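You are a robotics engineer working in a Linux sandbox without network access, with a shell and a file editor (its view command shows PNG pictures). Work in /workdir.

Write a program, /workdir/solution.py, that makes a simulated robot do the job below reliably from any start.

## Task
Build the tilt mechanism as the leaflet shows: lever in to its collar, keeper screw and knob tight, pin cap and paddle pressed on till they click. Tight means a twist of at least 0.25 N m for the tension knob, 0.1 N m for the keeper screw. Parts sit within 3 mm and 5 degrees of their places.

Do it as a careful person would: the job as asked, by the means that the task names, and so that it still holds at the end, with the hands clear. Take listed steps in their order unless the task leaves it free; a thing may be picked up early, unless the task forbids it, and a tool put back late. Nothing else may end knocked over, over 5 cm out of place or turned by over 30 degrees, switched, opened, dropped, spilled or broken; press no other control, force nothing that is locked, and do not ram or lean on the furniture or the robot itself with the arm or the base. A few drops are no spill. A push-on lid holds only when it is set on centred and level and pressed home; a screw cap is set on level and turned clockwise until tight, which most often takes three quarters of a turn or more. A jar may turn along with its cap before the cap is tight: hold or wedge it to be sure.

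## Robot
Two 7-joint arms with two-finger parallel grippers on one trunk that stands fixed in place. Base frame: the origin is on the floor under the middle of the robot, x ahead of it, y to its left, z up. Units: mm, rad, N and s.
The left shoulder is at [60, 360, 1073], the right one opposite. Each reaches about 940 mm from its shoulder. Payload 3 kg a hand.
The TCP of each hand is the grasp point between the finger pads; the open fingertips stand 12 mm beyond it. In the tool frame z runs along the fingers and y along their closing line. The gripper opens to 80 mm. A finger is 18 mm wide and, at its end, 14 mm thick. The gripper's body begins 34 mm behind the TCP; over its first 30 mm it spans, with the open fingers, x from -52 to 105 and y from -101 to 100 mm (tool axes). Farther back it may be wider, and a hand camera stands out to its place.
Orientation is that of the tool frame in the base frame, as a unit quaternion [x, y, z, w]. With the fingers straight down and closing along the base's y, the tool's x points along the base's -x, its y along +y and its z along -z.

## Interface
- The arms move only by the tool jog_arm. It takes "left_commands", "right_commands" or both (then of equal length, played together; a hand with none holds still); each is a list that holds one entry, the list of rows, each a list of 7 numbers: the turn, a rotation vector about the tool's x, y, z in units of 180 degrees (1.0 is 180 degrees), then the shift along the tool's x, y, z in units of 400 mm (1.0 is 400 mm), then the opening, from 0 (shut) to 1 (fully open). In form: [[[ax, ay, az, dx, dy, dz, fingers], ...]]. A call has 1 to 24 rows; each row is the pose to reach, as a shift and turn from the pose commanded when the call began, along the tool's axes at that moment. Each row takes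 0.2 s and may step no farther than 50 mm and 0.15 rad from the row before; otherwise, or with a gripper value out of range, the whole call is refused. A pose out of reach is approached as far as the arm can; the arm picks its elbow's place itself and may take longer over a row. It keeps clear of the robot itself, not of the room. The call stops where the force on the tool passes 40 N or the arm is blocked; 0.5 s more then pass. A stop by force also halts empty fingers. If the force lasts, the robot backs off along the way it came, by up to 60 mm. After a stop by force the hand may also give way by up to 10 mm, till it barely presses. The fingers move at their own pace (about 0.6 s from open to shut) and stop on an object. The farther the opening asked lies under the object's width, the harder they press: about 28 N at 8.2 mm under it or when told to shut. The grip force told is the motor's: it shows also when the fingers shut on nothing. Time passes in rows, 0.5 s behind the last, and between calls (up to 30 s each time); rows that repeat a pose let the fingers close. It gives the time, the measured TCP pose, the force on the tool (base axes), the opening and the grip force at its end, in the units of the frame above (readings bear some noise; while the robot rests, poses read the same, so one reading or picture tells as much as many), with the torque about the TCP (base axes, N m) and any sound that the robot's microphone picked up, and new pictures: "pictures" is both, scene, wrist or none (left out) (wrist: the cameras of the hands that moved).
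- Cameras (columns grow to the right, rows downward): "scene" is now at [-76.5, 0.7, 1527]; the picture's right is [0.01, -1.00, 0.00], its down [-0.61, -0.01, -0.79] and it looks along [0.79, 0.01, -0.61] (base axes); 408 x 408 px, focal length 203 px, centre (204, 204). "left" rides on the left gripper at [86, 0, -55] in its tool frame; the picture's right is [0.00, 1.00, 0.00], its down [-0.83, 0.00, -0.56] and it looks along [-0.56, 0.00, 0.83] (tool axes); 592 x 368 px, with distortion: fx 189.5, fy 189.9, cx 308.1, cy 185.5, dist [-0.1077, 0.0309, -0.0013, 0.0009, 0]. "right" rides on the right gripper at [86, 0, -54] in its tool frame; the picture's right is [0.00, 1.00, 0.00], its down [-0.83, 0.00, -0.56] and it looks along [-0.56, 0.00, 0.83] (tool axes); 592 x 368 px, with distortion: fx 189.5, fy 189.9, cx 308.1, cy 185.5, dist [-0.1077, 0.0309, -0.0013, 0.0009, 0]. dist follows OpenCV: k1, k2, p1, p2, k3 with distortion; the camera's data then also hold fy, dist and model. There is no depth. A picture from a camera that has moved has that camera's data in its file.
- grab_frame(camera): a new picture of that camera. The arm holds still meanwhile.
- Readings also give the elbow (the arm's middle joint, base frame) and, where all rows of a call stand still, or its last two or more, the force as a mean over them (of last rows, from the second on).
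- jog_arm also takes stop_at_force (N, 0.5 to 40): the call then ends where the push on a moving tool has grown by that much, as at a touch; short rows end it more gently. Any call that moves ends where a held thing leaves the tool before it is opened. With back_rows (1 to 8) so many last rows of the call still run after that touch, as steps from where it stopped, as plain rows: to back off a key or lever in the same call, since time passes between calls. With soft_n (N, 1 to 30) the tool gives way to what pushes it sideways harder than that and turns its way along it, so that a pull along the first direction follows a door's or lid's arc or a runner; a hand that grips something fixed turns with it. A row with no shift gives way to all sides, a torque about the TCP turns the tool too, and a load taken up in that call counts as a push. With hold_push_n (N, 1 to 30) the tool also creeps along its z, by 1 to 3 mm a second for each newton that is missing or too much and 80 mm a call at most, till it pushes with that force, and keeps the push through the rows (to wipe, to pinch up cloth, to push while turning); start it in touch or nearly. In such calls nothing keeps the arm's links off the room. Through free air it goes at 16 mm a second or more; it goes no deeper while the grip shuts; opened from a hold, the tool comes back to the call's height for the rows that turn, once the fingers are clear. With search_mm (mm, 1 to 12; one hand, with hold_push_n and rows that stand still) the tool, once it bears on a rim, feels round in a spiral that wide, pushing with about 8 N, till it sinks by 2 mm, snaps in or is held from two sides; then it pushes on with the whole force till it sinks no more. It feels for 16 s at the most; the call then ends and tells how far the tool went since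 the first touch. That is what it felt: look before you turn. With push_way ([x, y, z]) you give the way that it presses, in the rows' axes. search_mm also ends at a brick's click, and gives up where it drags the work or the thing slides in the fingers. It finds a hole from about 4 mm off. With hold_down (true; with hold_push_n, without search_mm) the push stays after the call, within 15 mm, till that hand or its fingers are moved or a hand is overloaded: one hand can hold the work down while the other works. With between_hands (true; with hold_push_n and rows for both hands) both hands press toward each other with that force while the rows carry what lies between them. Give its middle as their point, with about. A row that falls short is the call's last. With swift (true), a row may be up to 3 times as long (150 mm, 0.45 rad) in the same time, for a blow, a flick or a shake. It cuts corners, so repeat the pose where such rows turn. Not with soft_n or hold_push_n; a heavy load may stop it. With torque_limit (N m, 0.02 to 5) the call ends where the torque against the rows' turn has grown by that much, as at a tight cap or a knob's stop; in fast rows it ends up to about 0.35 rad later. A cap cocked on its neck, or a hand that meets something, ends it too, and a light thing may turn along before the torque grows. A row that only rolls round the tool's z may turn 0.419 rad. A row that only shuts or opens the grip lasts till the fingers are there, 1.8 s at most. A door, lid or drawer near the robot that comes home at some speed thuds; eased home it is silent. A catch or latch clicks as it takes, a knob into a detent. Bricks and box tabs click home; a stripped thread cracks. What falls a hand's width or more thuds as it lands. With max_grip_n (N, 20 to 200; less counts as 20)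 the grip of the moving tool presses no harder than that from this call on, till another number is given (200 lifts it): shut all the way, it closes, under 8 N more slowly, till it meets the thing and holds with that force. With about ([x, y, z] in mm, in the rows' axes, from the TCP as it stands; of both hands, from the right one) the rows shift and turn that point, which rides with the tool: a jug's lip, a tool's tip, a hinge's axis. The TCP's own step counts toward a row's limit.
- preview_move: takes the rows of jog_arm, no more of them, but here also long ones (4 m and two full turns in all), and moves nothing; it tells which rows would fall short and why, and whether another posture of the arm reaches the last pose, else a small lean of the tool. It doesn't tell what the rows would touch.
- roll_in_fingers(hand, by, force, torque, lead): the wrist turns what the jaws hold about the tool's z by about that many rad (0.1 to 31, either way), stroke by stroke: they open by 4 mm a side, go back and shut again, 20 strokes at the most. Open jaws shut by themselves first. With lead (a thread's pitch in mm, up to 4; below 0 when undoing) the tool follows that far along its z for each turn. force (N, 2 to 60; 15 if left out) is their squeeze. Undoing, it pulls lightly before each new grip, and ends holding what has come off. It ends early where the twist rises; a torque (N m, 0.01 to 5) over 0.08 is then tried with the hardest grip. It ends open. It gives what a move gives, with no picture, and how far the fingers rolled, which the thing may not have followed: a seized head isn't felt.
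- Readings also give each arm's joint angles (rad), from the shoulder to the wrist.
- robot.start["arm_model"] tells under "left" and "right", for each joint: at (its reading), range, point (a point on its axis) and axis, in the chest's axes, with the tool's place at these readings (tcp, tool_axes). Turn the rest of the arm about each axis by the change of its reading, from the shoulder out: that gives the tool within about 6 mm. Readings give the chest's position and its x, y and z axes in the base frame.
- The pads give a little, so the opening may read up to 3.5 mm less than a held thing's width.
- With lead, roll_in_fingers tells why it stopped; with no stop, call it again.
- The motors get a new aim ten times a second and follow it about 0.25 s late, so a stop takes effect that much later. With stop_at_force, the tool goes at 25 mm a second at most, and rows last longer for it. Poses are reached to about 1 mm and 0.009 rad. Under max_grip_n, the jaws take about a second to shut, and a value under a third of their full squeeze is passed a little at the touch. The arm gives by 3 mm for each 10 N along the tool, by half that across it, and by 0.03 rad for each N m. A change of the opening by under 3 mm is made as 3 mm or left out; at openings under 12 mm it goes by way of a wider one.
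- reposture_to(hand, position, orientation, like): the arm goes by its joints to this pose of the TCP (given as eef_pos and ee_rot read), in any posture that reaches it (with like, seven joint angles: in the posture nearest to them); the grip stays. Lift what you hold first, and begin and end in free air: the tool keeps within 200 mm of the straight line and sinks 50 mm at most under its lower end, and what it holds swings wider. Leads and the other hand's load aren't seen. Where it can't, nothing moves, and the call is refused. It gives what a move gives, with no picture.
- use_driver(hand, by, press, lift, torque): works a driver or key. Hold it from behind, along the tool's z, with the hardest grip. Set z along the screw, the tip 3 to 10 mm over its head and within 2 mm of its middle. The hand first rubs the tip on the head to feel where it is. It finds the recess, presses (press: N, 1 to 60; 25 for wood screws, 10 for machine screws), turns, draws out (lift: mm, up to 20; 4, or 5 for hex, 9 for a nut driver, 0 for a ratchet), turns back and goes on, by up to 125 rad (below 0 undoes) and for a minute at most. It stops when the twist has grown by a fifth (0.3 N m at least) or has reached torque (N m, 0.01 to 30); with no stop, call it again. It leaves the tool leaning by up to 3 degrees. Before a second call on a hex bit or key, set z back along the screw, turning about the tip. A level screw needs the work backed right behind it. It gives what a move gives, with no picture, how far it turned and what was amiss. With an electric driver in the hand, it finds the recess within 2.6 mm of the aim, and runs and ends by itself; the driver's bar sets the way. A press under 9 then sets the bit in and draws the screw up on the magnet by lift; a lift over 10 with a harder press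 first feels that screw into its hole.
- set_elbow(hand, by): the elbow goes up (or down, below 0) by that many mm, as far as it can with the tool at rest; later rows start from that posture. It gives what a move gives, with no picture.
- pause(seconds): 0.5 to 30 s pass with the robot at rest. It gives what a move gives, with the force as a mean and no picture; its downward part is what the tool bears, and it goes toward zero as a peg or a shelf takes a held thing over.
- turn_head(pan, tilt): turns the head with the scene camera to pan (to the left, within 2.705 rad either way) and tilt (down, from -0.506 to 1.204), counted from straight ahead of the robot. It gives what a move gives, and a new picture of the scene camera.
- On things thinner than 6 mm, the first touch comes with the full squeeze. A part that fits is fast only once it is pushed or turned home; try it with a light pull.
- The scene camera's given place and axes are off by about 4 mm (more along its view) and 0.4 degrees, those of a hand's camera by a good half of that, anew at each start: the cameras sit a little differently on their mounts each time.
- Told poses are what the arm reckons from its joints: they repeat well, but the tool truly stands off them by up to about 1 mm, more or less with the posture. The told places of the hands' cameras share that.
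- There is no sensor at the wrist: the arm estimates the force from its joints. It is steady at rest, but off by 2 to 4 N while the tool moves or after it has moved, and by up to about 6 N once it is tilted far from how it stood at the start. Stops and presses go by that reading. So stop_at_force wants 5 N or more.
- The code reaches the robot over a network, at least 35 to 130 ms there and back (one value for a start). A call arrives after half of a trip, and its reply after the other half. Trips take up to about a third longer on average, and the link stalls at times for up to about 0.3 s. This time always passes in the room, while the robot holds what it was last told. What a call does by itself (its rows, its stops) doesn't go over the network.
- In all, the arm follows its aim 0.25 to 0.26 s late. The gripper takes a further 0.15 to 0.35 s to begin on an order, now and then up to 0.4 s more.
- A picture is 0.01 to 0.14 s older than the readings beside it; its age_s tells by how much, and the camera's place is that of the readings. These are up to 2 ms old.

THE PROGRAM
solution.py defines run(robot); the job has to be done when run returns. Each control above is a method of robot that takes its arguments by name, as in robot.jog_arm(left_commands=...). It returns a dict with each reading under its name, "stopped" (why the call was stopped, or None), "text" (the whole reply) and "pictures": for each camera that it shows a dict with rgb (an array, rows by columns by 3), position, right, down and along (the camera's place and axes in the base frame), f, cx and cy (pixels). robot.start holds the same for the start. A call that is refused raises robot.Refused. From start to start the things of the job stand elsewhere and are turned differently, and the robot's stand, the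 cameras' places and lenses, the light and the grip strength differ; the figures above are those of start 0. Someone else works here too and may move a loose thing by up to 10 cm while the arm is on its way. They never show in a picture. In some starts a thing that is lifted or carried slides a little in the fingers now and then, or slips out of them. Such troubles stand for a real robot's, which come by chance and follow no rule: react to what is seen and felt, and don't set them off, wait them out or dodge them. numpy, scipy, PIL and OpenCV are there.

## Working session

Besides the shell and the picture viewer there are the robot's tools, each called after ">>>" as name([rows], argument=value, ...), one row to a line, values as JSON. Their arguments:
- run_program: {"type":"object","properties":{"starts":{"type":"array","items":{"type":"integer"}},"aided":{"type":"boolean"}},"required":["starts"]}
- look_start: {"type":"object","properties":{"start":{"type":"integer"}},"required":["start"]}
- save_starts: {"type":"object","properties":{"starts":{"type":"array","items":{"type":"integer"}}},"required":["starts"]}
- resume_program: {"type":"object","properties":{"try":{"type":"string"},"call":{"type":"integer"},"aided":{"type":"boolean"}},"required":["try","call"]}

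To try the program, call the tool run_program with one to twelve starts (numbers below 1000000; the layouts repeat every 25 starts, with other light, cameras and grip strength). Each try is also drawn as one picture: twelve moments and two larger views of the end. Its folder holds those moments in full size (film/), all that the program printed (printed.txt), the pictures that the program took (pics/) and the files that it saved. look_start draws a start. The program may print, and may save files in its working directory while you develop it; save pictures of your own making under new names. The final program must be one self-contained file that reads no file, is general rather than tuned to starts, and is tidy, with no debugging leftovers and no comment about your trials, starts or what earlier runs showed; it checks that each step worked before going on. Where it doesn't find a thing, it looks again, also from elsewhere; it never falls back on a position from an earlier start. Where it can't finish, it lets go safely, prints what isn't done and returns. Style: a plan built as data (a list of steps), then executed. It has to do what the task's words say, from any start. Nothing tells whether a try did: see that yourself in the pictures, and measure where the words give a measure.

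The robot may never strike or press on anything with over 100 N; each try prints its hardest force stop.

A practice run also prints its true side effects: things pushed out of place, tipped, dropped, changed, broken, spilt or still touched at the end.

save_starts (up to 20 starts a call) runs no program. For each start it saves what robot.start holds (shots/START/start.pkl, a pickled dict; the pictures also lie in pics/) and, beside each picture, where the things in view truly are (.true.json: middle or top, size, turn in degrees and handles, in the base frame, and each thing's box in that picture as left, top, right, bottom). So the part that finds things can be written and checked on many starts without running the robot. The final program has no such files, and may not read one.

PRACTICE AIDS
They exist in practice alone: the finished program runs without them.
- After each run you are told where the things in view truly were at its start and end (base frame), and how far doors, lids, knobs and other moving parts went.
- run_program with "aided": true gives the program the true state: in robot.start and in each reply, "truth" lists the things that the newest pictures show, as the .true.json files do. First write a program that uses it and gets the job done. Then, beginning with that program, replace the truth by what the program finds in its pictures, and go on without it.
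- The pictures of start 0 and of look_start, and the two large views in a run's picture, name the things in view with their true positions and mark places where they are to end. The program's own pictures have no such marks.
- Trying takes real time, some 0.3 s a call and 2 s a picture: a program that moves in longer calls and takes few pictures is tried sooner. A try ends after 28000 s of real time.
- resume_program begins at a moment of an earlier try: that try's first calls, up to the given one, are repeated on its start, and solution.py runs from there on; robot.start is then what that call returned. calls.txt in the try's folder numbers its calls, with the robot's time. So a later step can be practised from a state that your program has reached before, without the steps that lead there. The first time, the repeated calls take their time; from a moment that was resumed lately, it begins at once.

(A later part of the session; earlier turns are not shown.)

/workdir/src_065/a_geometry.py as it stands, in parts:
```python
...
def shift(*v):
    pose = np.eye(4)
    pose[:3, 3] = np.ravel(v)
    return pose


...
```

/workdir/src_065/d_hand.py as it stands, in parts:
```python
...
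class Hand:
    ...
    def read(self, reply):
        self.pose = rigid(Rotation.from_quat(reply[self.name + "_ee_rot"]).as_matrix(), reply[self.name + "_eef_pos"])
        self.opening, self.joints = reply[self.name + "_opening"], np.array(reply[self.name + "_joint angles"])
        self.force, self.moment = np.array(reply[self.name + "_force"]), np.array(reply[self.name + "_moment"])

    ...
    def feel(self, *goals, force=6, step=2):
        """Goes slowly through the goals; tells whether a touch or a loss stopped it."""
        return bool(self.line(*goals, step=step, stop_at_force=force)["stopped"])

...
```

```bash
cd /workdir; cat src/h_steps.py
```

```text
# ---------------------------------------------------------------- the steps

KNOB_LEAD = 1.5
SLID_OUT = 182.5  # the screwdriver's tip should be no farther from the left hand's grasp point
STROKE_LEAD = 0.75  # how far the keeper screw sinks in one stroke
DRIVEN = (-3.8, 0.5)  # between these heights over the driven screw's top the screwdriver's tip is in its recess
LOOSE = 5.5  # and below this one it may be in the recess of the screw that is not yet driven
PRESSES = (8, 14, 20, 25, 29, 33, 36, 42, 50)
NUDGES = [np.zeros(3)] * 2 + [apply(turn(Z, degrees), (size, 0, 0)) for size, degrees in
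                              ((1, 0), (1, 180), (1, 90), (1, 270), (2, 45), (2, 225), (2, 135), (2, 315), (2.5, 180), (2.5, 0))]
# The screwdriver's pose as it passes from hand to hand, and the left hand's grips from behind.
# The two hands close crosswise, so that each one's pads true up what the other's leave free.
MEETING = frame((0, 4, 3), (680, -130, 920))
FROM_BEHIND, FROM_ASIDE = grips(180, 29.2, (0,), (90, 270)), PARTS[DRIVER].grips[:2]
# Where the left hand holds against the push of the right one.
BACKINGS = {"cap": SEATS["pin"] @ shift(0, 0, 91.5), "paddle": frame(Y, (LEVER_HOLE[0], 33, 36))}


def clear_ground(bench, poses):
    """Moves aside what stands where the plate is to come."""
    for name in movable(bench):
        if min(gap(SHAPES["plate"], pose, apply(bench.pose(name), SHAPES[name].cloud)) for pose in poses) < 9:
            set_aside(bench, name)


def hold_board(bench, hand):
    """Presses the board down with the shut fingers; the push lasts till the hand is moved."""
    spots = apply(bench.board, list(itertools.product((-150, -110, -70, -30), hand.side * np.arange(260, 440, 35), [17])))
    ways = [[shift(spot + up * Z) @ turn(Z, roll) @ DOWN for up in (0, 70)] for spot in spots for roll in (0, 45, -45, 90, -90)]
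    best, _ = bench.rate(hand, ways, 0, bench.cloud(hand), tight=6)
    if best is None:
        raise Trouble("there is no room to hold the board")
    bench.travel(hand, ways[best][1], 0)
    hand.feel(shift(0, 0, -8) @ ways[best][0], step=3)
    hand.rows([hand.aim] * 6, hold_push_n=20, hold_down=True)


def draw_plate(bench):
    """Hooks the shut fingers behind the nearer cheek and draws the plate toward the robot."""
    plate = bench.poses["plate"]
    toward = -np.sign(plate[0, 1]) * plate[:3, 1]
    pull = toward * np.clip(plate[0, 3] - 790, 30, 90)
    clear_ground(bench, [shift(share * pull) @ plate for share in (0.5, 1)])
    hooks = [shift(10 * toward) @ plate @ shift(-5, 0, 52) @ turn(Z, 90 * np.sign(plate[0, 1])) @ turn(Y, pitch) @ DOWN
             for pitch in (-15, -22, -29)]
    rated = [(*bench.rate(hand, [[hook, shift(0, 0, 40) @ hook] for hook in hooks], 0, bench.points()), hand) for hand in bench.hands]
    best, _, hand = min(rated, key=lambda r: r[1])
    if best is None:
        raise Trouble("the plate is out of reach")
    bench.park(hand)
    hold_board(bench, hand.other)
    bench.travel(hand, shift(0, 0, 40) @ hooks[best], 0)
    if not hand.feel(hooks[best], step=4):
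        hand.feel(shift(pull + 10 * toward + 14 * Z) @ hooks[best], force=36, step=5)
    hand.feel(shift(-6 * toward) @ hand.aim, shift(0, 0, 40) @ hand.aim, force=15, step=5)
    hand.other.line(shift(0, 0, 30) @ hand.other.aim, step=6)


def bring_plate(bench):
    work = bench.board @ WORK
    clear_ground(bench, [work])
    if "plate" not in bench.poses:
        locate(bench, "plate")
    if apart(bench.poses["plate"], work) > 6:
        if not direct_move(bench, "plate", on_floor(work), bench.hands, movable(bench)):
            draw_plate(bench)
            withdraw(bench)
            survey(bench)  # the board may have slid along
        hand = fetch(bench, "plate", on_floor(work)).hand
        set_down(bench, hand, on_floor(work))
    sight_plate(bench, bench.left)
    if apart(bench.poses["plate"], work) > 10:
        raise Trouble("the plate is not at the place for the work")


def bring(bench, name):
    """Fetches a part and holds it before its seat; returns the turn that it has there."""
    hand = bench.hand_for(name)
    if bench.watcher is not hand:
        sight_plate(bench, hand)
    fetch(bench, name, in_seat(bench, name))
    return approach(bench, hand, in_seat(bench, name))


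def take_aim(bench, hand):
    """Measures the load and, where enough of it shows, the plate in one picture."""
    shot = hand.look()
    shot.blockers.append((hand.other.shape(), hand.other.pose))
    if hand.held != DRIVER:
        check_load(bench, hand, shot)
    found = fit_plate(bench, bench.poses["plate"], [shot], 1.5, (4, 3, 2, 1.5))
    if found.support > 0.3 and found.count > 100:
        bench.poses["plate"] = found.pose


def insert(bench, hand, spin):
    """Slides the load into its seat by feel; where it bears on something, tries a little to the sides."""
    name, part = hand.held, PARTS[hand.held]
    take_aim(bench, hand)
    seat, way = bench.seat(name), np.array(part.way, float)
    at = lambda point: seat @ shift(point) @ spin @ hand.grip.pose
    hand.feel(at(way[0]))
    depth = way[0, 2]
    for count, nudge in enumerate(NUDGES):
        ahead = [(*way[np.abs(way[:, 2] - depth).argmin(), :2], depth), *way[way[:, 2] < depth], way[-1] - 3 * Z]
        hand.feel(*(at(point + nudge[:2] @ part.stray) for point in ahead), force=part.push if count else 6, step=part.pace)
        if not hand.bears(hand.grip):
            raise Trouble(f"the {name} has left the fingers")
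        depth = (inv(seat) @ bench.pose(name))[2, 3]
        if depth - way[-1, 2] <= part.home + count * part.give:
            bench.mounted[name] = inv(bench.poses["plate"]) @ seat @ shift(way[-1])
            return
        hand.line(shift(4 * seat[:3, 2]) @ hand.aim, step=4)
        depth += 4
    hand.feel(shift((way[0, 2] - depth) * seat[:3, 2]) @ hand.aim, force=20, step=4)
    raise Trouble(f"the {name} does not go in")


def mount(bench, name):
    hand = bench.hand_for(name)
    if name not in bench.mounted:
        insert(bench, hand, bring(bench, name))
        let_go(hand)
    check_seat(bench, hand, name)


def set_screw(bench, name):
    mount(bench, name)
    check_seat(bench, bench.right, "keeper")


def touch(bench, hand, spot):
    """Sets the shut fingertips against a spot whose z points out of it; returns the force read before the touch."""
    pitches = [(pitch, spin) for pitch in (-28, -40, -55, 40, 55) for spin in range(0, 360, 15)]
    tips = [turn(Z, spin) @ turn(Y, pitch) @ DOWN @ shift(9.2 * np.sign(pitch), 0, -12.4) for pitch, spin in pitches]
    ways = [[spot @ shift(0, 0, out) @ tip for out in (4, 10, 20)] for tip in tips]
    best, _ = bench.rate(hand, ways, 0, bench.cloud(hand), [abs(pitch) / 15 for pitch, _ in pitches], 0)
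    if best is None:
        raise Trouble(f"the {hand.name} hand has no room to press")
    bench.travel(hand, ways[best][-1], 0)
    hand.feel(ways[best][0], step=4)
    idle = hand.force
    if not hand.feel(spot @ shift(0, 0, -8) @ tips[best], force=5, step=1):
        raise Trouble(f"the {hand.name} hand felt nothing to press on")
    return idle


def shove_plate(bench, hand, distance):
    """Pushes the plate along the board by its cheek, away from the hand's own side."""
    away = -hand.side * Y
    bench.park(hand)
    hold_board(bench, hand.other)
    touch(bench, hand, bench.poses["plate"] @ frame(-away, (-20, 33 * hand.side, 45)))
    hand.feel(shift((distance + 3) * away) @ hand.aim, force=30, step=3)
    hand.feel(shift(-18 * away) @ hand.aim, force=15, step=5)
    hand.other.line(shift(0, 0, 30) @ hand.other.aim, step=6)
    bench.poses["plate"] = shift(distance * away) @ bench.poses["plate"]
    sight_plate(bench, hand)


def part_from_plate(bench, name):
    """Makes room for a finger behind a part that lies against the plate's side: pushes it off with the plate, and the plate back."""
    hand = bench.left if bench.middle(name)[1] > bench.poses["plate"][1, 3] else bench.right
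    shove_plate(bench, hand.other, 25)
    shove_plate(bench, hand, hand.side * (bench.poses["plate"] - bench.board @ WORK)[1, 3])


def clicked(bench):
    return any("snap" in sound or "click" in sound for hand in bench.hands for sound in hand.sounds)


def squeeze(bench, idles):
    """Presses with both hands across the plate, equally hard and harder step by step, till it clicks; then eases off."""
    left, right = bench.hands
    ways = [-hand.side * bench.poses["plate"][:3, 1] for hand in bench.hands]
    forces, out = (PRESSES[:5], 0) if right.held else (PRESSES, 12)
    for force in forces:
        goals = [shift(way * np.clip((force + (hand.force - idle) @ way) / 2.4, 0, 6)) @ hand.aim
                 for hand, way, idle in zip(bench.hands, ways, idles)]
        reply = left.rows([blend(left.aim, goals[0], 0.5), goals[0]], partner=[blend(right.aim, goals[1], 0.5), goals[1]])
        if clicked(bench) or reply["stopped"]:
            break
    eased = [[shift(share * ((hand.pose - hand.aim)[:3, 3] - out * way)) @ hand.aim for share in np.linspace(0, 1, 9)[1:]]
             for hand, way in zip(bench.hands, ways)]
    left.rows(eased[0], partner=eased[1])


def press_on(bench, name):
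    """The right hand pushes a part on till it clicks, while the left one holds against it."""
    left, right = bench.hands
    if name == "paddle" and name not in bench.mounted:
        bench.mounted["lever"] = check_seat(bench, right, "lever")
    spin = None if name in bench.mounted else bring(bench, name)
    if spin is not None:
        left.sounds, right.sounds = [], []
    if not clicked(bench):
        idle = touch(bench, left, bench.poses["plate"] @ BACKINGS[name])
        if spin is not None:
            own = right.force
            insert(bench, right, spin)
            if name == "cap" and not clicked(bench):  # let go too early, it may spring off
                squeeze(bench, (idle, own))
            let_go(right)
            if not clicked(bench) and seated(bench, name, [right.look()]) is None:
                left.feel(shift(15 * bench.poses["plate"][:3, 1]) @ left.aim, force=15, step=5)
                check_seat(bench, right, name)
                idle = touch(bench, left, bench.poses["plate"] @ BACKINGS[name])
        if not clicked(bench):
            squeeze(bench, (idle, touch(bench, right, bench.pose(name) @ shift(0, 0, SHAPES[name].size[2] + 2))))
        left.feel(shift(15 * bench.poses["plate"][:3, 1]) @ left.aim, force=15, step=5)
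    check_seat(bench, right, name)
    if not clicked(bench):
        raise Trouble(f"the {name} has not clicked")


def screw_on_knob(bench):
    """Sets the knob on the stud and turns it till it is down and tight."""
    hand = bench.left
    if "knob" in bench.mounted:
        grip, place = PARTS["knob"].grips[0], on_floor(bench.pose("knob"))
        cost, pose = access(bench, hand, "knob", grip, place, bench.cloud(hand, "knob"))
        if cost == np.inf:
            raise Trouble("there is no room to turn the knob")
        bench.travel(hand, shift(0, 0, 50) @ pose @ grip.pose, grip.width + 12)
        hand.feel(pose @ grip.pose, step=4)
    else:
        insert(bench, hand, bring(bench, "knob"))
        grip, hand.held, hand.grip = hand.grip, None, None
    to_go, tight = (bench.mounted["knob"] - SEATS["knob"])[2, 3], False
    for _ in range(8):
        reply = hand.work("roll_in_fingers", by=20, force=30, torque=0.4, lead=KNOB_LEAD)
        to_go, tight = to_go - reply["fingers rolled"] * KNOB_LEAD / (2 * np.pi), "twist" in (reply["stopped"] or "")
        if reply["stopped"] or to_go < -5:
            break
    if tight and to_go > 3.5:  # it has jammed on the way down
        hand.work("roll_in_fingers", by=-3, force=30, torque=1, lead=-KNOB_LEAD)
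    bench.mounted["knob"] = SEATS["knob"] @ shift(0, 0, 0 if tight and to_go < 3.5 else np.clip(to_go, 5, 10))
    hand.asked = 0
    hand.fingers(grip.width + 10)
    hand.feel(shift(0, 0, 45) @ hand.aim, force=12, step=5)
    if not (tight and to_go < 3.5):
        raise Trouble("the knob is not down and tight")
    check_seat(bench, hand, "knob")


def hand_over(bench, giver, choices):
    """Passes the screwdriver to the other hand, which takes it in one of the given grips."""
    taker = giver.other
    bench.park(taker)
    bench.travel(giver, MEETING @ giver.grip.pose)
    shots = [giver.look()]
    check_load(bench, giver, shots[0])
    ways = [[bench.pose(DRIVER) @ grip.pose @ shift(0, 0, -out) for out in (0, 25, 55)] for grip in choices]
    best, _ = bench.rate(taker, ways, 46, bench.cloud(taker), [grip.cost for grip in choices])
    if best is None:
        raise Trouble("there is no room to pass the screwdriver")
    bench.travel(taker, ways[best][-1], 46)
    shots.append(taker.look())
    shots[1].blockers.append((giver.shape(), giver.pose))
    pose = fit(SHAPES[DRIVER], bench.pose(DRIVER), shots, (1.5, 1.5, 1.5, 1, 1, 1)).pose
    rolls, openings = [0, 7.5, -7.5, 15, -15], []
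    for roll in rolls:  # the opening is least where the pads lie on flats of the handle
        grip = replace(choices[best], pose=turn(Z, roll) @ choices[best].pose)
        taker.fingers(46)
        if not taker.feel(pose @ grip.pose, force=8, step=5):
            taker.fingers(0)
        if not grip.width + 0.6 < taker.opening < 38:
            break
        openings.append(taker.opening)
        if len(openings) == 5:
            rolls.append(rolls[np.argmin(openings)])
    grip = replace(grip, width=np.clip(taker.opening, grip.width, 33))
    if not taker.bears(grip):
        taker.fingers(46)
        taker.feel(ways[best][-1], force=15, step=5)
        raise Trouble(f"the {taker.name} hand did not get hold of the screwdriver")
    taker.held, taker.move, taker.grip = DRIVER, replace(giver.move, grip=grip), grip
    giver.grip = replace(giver.grip, width=38)
    let_go(giver)
    giver.line(giver.aim @ shift(0, 0, -50), step=15)
    bench.park(giver)


def sight_tip(hand):
    """Measures where the screwdriver's tip is: how far out by a touch on the board below, and how far aside by sight."""
    touched, length = hand.feel(shift(0, 0, -70) @ hand.aim, force=5), hand.pose[2, 3] - BOARD
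    hand.line(shift(0, 0, 45) @ hand.aim, step=10)
    tip = find_tip(hand.look(), length) if touched and hand.bears(hand.grip) else None
    if tip is not None:
        hand.grip = replace(hand.grip, pose=shift(-hand.move.grip.pose[:3, 3]) @ hand.move.grip.pose @ swing(tip, Z) @ shift(-tip))
    return tip


def reseat(hand, tip):
    """Stands the screwdriver on its tip and brings the hand over it; with a soft grip, rocks the hand down the handle."""
    hand.line(shift(0, 0, -35) @ hand.aim, step=10)
    hand.feel(shift(0, 0, -25) @ hand.aim, force=5)
    hand.line(hand.aim @ shift(tip[0], tip[1], 2), step=1.5)
    for _ in range(6):
        if tip[2] > SLID_OUT and hand.pose[2, 3] - BOARD > SLID_OUT - 4 and hand.bears(hand.grip):
            hand.rows([hand.aim @ turn(Y, 6 * np.sin(k * np.pi / 4)) for k in range(1, 17)], hold_push_n=20, max_grip_n=20)
    hand.rows([hand.aim] * 3, max_grip_n=200)
    hand.rise(12)


def true_up(bench, hand):
    """Finds the screwdriver's tip over a free spot, and reseats it if it points far aside or has slid out.

    The fingers close across the table, so that a screwdriver that slips out topples along it and not over its edge.
    """
    spots = apply(bench.board, list(itertools.product(range(-70, 1, 10), range(200, 391, 10), [0])))
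    room = cKDTree(bench.points(DRIVER)[:, :2]).query(spots[:, :2])[0]
    spot = spots[(np.minimum(room, 70) + 0.1 * (spots[:, 0] + spots[:, 1])).argmax()]
    bench.park(hand.other)
    bench.travel(hand, shift(spot + (hand.grip.pose[2, 3] + 25) * Z) @ turn(Z, -90) @ DOWN)
    tip = sight_tip(hand)
    for _ in range(2):
        if tip is not None and (norm(tip[:2] / (7, 4)) > 1 or tip[2] > SLID_OUT):
            reseat(hand, tip)
            tip = sight_tip(hand)
    return tip is not None and norm(tip[:2]) < 12 and tip[2] < SLID_OUT + 6


def lay_driver(bench, hand):
    """For a screwdriver that has slid down in the left hand: stands its tip on the board, leans it over and lets go."""
    spot = apply(bench.board, (-65, 220, 0))
    hand.grip = replace(hand.grip, pose=shift(0, 0, 216 - hand.grip.pose[2, 3]) @ hand.grip.pose, width=45)
    bench.park(hand.other)
    bench.travel(hand, shift(spot + 245 * Z) @ turn(Z, 90) @ DOWN)
    hand.feel(shift(0, 0, -90) @ hand.aim, force=5, step=3)
    hand.feel(*(about(shift(0, 0, 2) @ hand.aim, spot, turn(X, -degrees)) for degrees in range(5, 71, 5)), force=12, step=5)
    bench.poses[DRIVER] = shift(spot + 102 * Y) @ turn(Z, 90) @ resting(DRIVER, *PARTS[DRIVER].rests[0])
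    let_go(hand)


def pick_driver(bench):
    """Ends with the screwdriver in the right hand; where that cannot get at it, the left one passes it over."""
    if fetch(bench, DRIVER, on_floor(MEETING)).hand is bench.left:
        hand_over(bench, bench.left, FROM_ASIDE)


def take_driver(bench):
    """Ends with the screwdriver held from behind by the left hand."""
    if bench.left.held != DRIVER:
        pick_driver(bench)
        lay = bench.right.move.source
        flats = inv(lay) @ frame(lay[:3, 2], lay[:3, 3])
        hand_over(bench, bench.right, [replace(grip, pose=flats @ grip.pose) for grip in FROM_BEHIND])
    if not true_up(bench, bench.left):
        if bench.left.bears(bench.left.grip):
            return_driver(bench)
        raise Trouble("the screwdriver does not sit straight in the left hand")


def screw_top(bench):
    """The top of the keeper screw's head, once it is driven home."""
    return bench.seat("screw") @ shift(0, 0, SHAPES["screw"].size[2])


def stroke(bench, hand, stray):
    """Winds the screwdriver back, sets its tip on the screw, presses, turns it by three quarters and lifts it.

    stray is how far the tip has moved in the tool's frame since it was seen; the turn takes that back.
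    Returns the tip's height over the driven screw's top, whether the screw bore a firm twist, and the new stray.
    """
    back = np.degrees(hand.arm.limits[6, 1] - 0.5 - hand.joints[6])
    shares = np.r_[np.linspace(0, 1, int(abs(back) / 18) + 2)[1:], 1]
    hand.rows([about(hand.aim, bench.pose(DRIVER)[:3, 3], turn(Z, share * back)) for share in shares], swift=True)
    take_aim(bench, hand)
    hand.aim, hand.doubt = hand.pose, np.zeros(2)
    spot, yaw = screw_top(bench)[:3, 3], heading(bench.pose(DRIVER))
    aimed = lambda: hand.aim @ inv(hand.grip.pose)
    turned = lambda: (yaw - heading(aimed()) + 30) % 360 - 30
    at = lambda z, degrees: shift(*spot[:2], z) @ turn(Z, yaw - degrees) @ hand.grip.pose @ shift(stray * (degrees / 270 - 1))
    twist = lambda steps, **limit: hand.rows([at(aimed()[2, 3], turned() + step) for step in steps], hold_push_n=10, **limit)

    hand.feel(at(aimed()[2, 3] - 3, 0), at(spot[2] - 6, 0), force=5, step=1.5)
    twist([0] * 3)
    tight = False
    for _ in range(8):
        if tight or turned() > 260 or not hand.bears(hand.grip):
            break
        if twist(np.arange(4, 272 - turned(), 4)[:23], torque_limit=0.3)["stopped"] or hand.moment[2] > 0.3:
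            twist([0, 0, 0, 3, 6, 9, 12, 12, 12])
            tight = hand.moment[2] > 0.4
    if tight:
        twist([-4, -8])
    height = bench.pose(DRIVER)[2, 3] - spot[2]
    take_aim(bench, hand)
    stray = 0.6 * np.r_[(screw_top(bench) - bench.pose(DRIVER))[:2, 3], 0] @ hand.pose[:3, :3]  # the rest springs back
    hand.rise(12)
    return height, tight, stray


def turn_down(bench, hand, stray):
    """Makes strokes while each one sinks by what the thread allows; returns how many, and whether the screw is tight."""
    before = None
    for count in itertools.count(1):
        height, tight, stray = stroke(bench, hand, stray)
        gain, before = min(LOOSE - height, STROKE_LEAD) if count == 1 else before - height, height
        if not hand.bears(hand.grip):
            raise Trouble("the screwdriver has left the fingers")
        if tight or height < DRIVEN[0] or not 0.2 < gain / STROKE_LEAD < 2.2:
            return count, tight and DRIVEN[0] < height < DRIVEN[1]


def drive_screw(bench):
    """Turns the keeper screw in till it is down and tight. Where the strokes stop gaining, the tip is measured anew."""
    misses = 0
    while misses < 6:
        take_driver(bench)
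        approach(bench, bench.left, Place(screw_top(bench), np.outer((12, 26), Z), 0))
        strokes, tight = turn_down(bench, bench.left, NUDGES[int(misses)])
        if tight:
            bench.mounted["screw"], bench.screw_tight = SEATS["screw"], True
            return bench.left.line(shift(0, 0, 25) @ bench.left.aim, step=10)
        misses += 1 if strokes < 3 else 0.2
    raise Trouble("the keeper screw is not down and tight")


def return_driver(bench):
    home = bench.homes.get(DRIVER)
    if home is None:
        return
    if bench.left.held == DRIVER:
        hand_over(bench, bench.left, FROM_ASIDE)
    else:
        pick_driver(bench)
    places = [on_floor(shift(-nearer, 0, up) @ home) for nearer in (0, 8, 16, 24) for up in (0, 4)]  # it may have lain at the edge of reach
    costs = [access(bench, bench.right, DRIVER, bench.right.move.grip, place, bench.cloud(bench.right))[0] for place in places]
    set_down(bench, bench.right, places[np.argmin(costs + 0.7 * np.arange(len(places)))])
    locate(bench, DRIVER)
    there = bench.poses[DRIVER]
    if norm(bench.middle(DRIVER) - apply(home, SHAPES[DRIVER].middle)) > 38 or angle(there[:3, 2], home[:3, 2]) > 20:
        raise Trouble("the screwdriver is not back in its place")
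    del bench.homes[DRIVER]


def withdraw(bench):
    for hand in bench.hands:
        bench.park(hand)


# ---------------------------------------------------------------- the plan

PLAN = [
    ("find the parts", survey),
    ("bring the plate within reach of both hands", bring_plate),
    ("calibrate the hand cameras on the plate", calibrate_cameras),
    ("set the rubber stop on its peg", mount, "stop"),
    ("lower the housing between the cheeks", mount, "housing"),
    ("push the pivot pin through", mount, "pin"),
    ("press the pin cap on", press_on, "cap"),
    ("set the spring over the stud", mount, "spring"),
    ("set the sleeve over the spring", mount, "sleeve"),
    ("lay the washer on the spring", mount, "washer"),
    ("screw the tension knob on tight", screw_on_knob),
    ("push the lever in to its collar", mount, "lever"),
    ("set the keeper over the lever", mount, "keeper"),
    ("set the keeper screw in its hole", set_screw, "screw"),
    ("tighten the keeper screw", drive_screw),
    ("put the screwdriver back", return_driver),
    ("press the paddle on", press_on, "paddle"),
    ("stand the gas lift in the socket", mount, "gas lift"),
    ("take the hands away", withdraw),
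]
TRIES = 9


def put_down(bench, hand):
    """Sets the load down where it came from, or else on a free spot."""
    name, cloud = hand.held, bench.cloud(hand)
    known = {"plate": [bench.board @ WORK], DRIVER: [bench.homes.get(DRIVER)]}.get(name, []) + [hand.move.source]
    free = (pose for spot in free_spots(bench, name) for pose in free_poses(bench, name, spot, PARTS[name].rests))
    for place in map(on_floor, itertools.chain(known, free)):
        if access(bench, hand, name, hand.move.grip, place, cloud)[0] < np.inf:
            return set_down(bench, hand, place)
    raise Trouble(f"there is no place to set the {name} down")


def recover(bench):
    """After a trouble: notes what the hands have lost and sets down what they hold, except a screwdriver ready for use."""
    bench.watcher = None
    for hand in bench.hands:
        name = hand.held
        ready = name == DRIVER and hand.move.grip.pose[2, 2] < -0.99
        if hand.drift > 1.7 and name != "plate":
            bench.unwind(hand)
        if name and not hand.pinches():
            toppled = shift(bench.middle(name)) @ resting(name, *LYING)
            bench.poses[name] = grounded(name, toppled if ready else bench.pose(name), BOARD)
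            hand.held = hand.grip = None
        elif name and not ready:
            put_down(bench, hand)
        elif name and not hand.bears(hand.grip):
            lay_driver(bench, hand)


def resume(bench, action):
    """Gets ready to try a step again; the keeper and its screw may have been upset as long as they are loose."""
    recover(bench)
    if action not in (drive_screw, return_driver) and bench.left.held:
        return_driver(bench)
    for name in ("keeper", "screw"):
        if name in bench.mounted and not bench.screw_tight:
            check_seat(bench, bench.right, name)


def attempt(bench, action, *arguments):
    try:
        action(bench, *arguments)
        return True
    except Trouble as trouble:
        print(f"  trouble: {trouble}")
    except (ValueError, LookupError) as error:  # a reckoning that fails must not leave a load in the air
        print(f"  trouble: {error!r}")
    return False


def give_up(bench, steps):
    for action in (recover, return_driver, withdraw):
        if "board" in bench.poses:
            any(attempt(bench, action) for _ in range(2))
    print("Not done: " + "; ".join(title for title, *_ in steps))


def run(robot):
    bench, index, failures, went_well = Bench(robot), 0, [0] * len(PLAN), True
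    while index < len(PLAN):
        title, action, *part = PLAN[index]
        print(title)
        went_well = (went_well or attempt(bench, resume, action)) and attempt(bench, action, *part)
        failures[index] += not went_well
        if failures[index] == TRIES:
            return give_up(bench, PLAN[index:])
        undone = [i for i, (_, _, *part) in enumerate(PLAN[:index]) if part and part[0] not in bench.mounted]
        index = min(undone + [index + went_well])
    print("The tilt mechanism is built.")
```

```bash
cd /workdir; export OMP_NUM_THREADS=1
python3 - <<'E'
p='src/h_steps.py'
s=open(p).read()
a="    hand.feel(shift((distance + 3) * away) @ hand.aim, force=30, step=3)\n"
b="    hand.feel(shift((distance + 8) * away) @ hand.aim, force=30, step=3)  # the arm gives by that much\n"
assert s.count(a)==1
open(p,'w').write(s.replace(a,b))
E
sh dev/build.sh; cat dev/dryall.sh; timeout 550 sh dev/dryall.sh 0 1 2>&1 | tail -8
```

```text
cd /workdir; export OMP_NUM_THREADS=1 OPENBLAS_NUM_THREADS=1
echo ${@:-$(seq 0 19)} | tr ' ' '\n' | xargs -P2 -n1 python3 dev/dry.py 2>&1 | sed 's/ calls [0-9]*//; s/ short 0//; s/ | paddle:r g[12] c[0-9.]*//; s/pin:l g2 c[0-9.]*//' | sort -n
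0 sim 1297 pics 124 cpu 39 housing:l g11 c2.7 | screw:r g999 c6.1
1 sim 1261 pics 124 cpu 39  | screw:r g999 c5.9
```

```bash
cd /workdir; rm -rf src_069; cp -r src src_069; cat src/*.py | cmp - solution.py && echo same; grep -n "logx\|cfg.json\|open(" solution.py | head
```

```text
same
```

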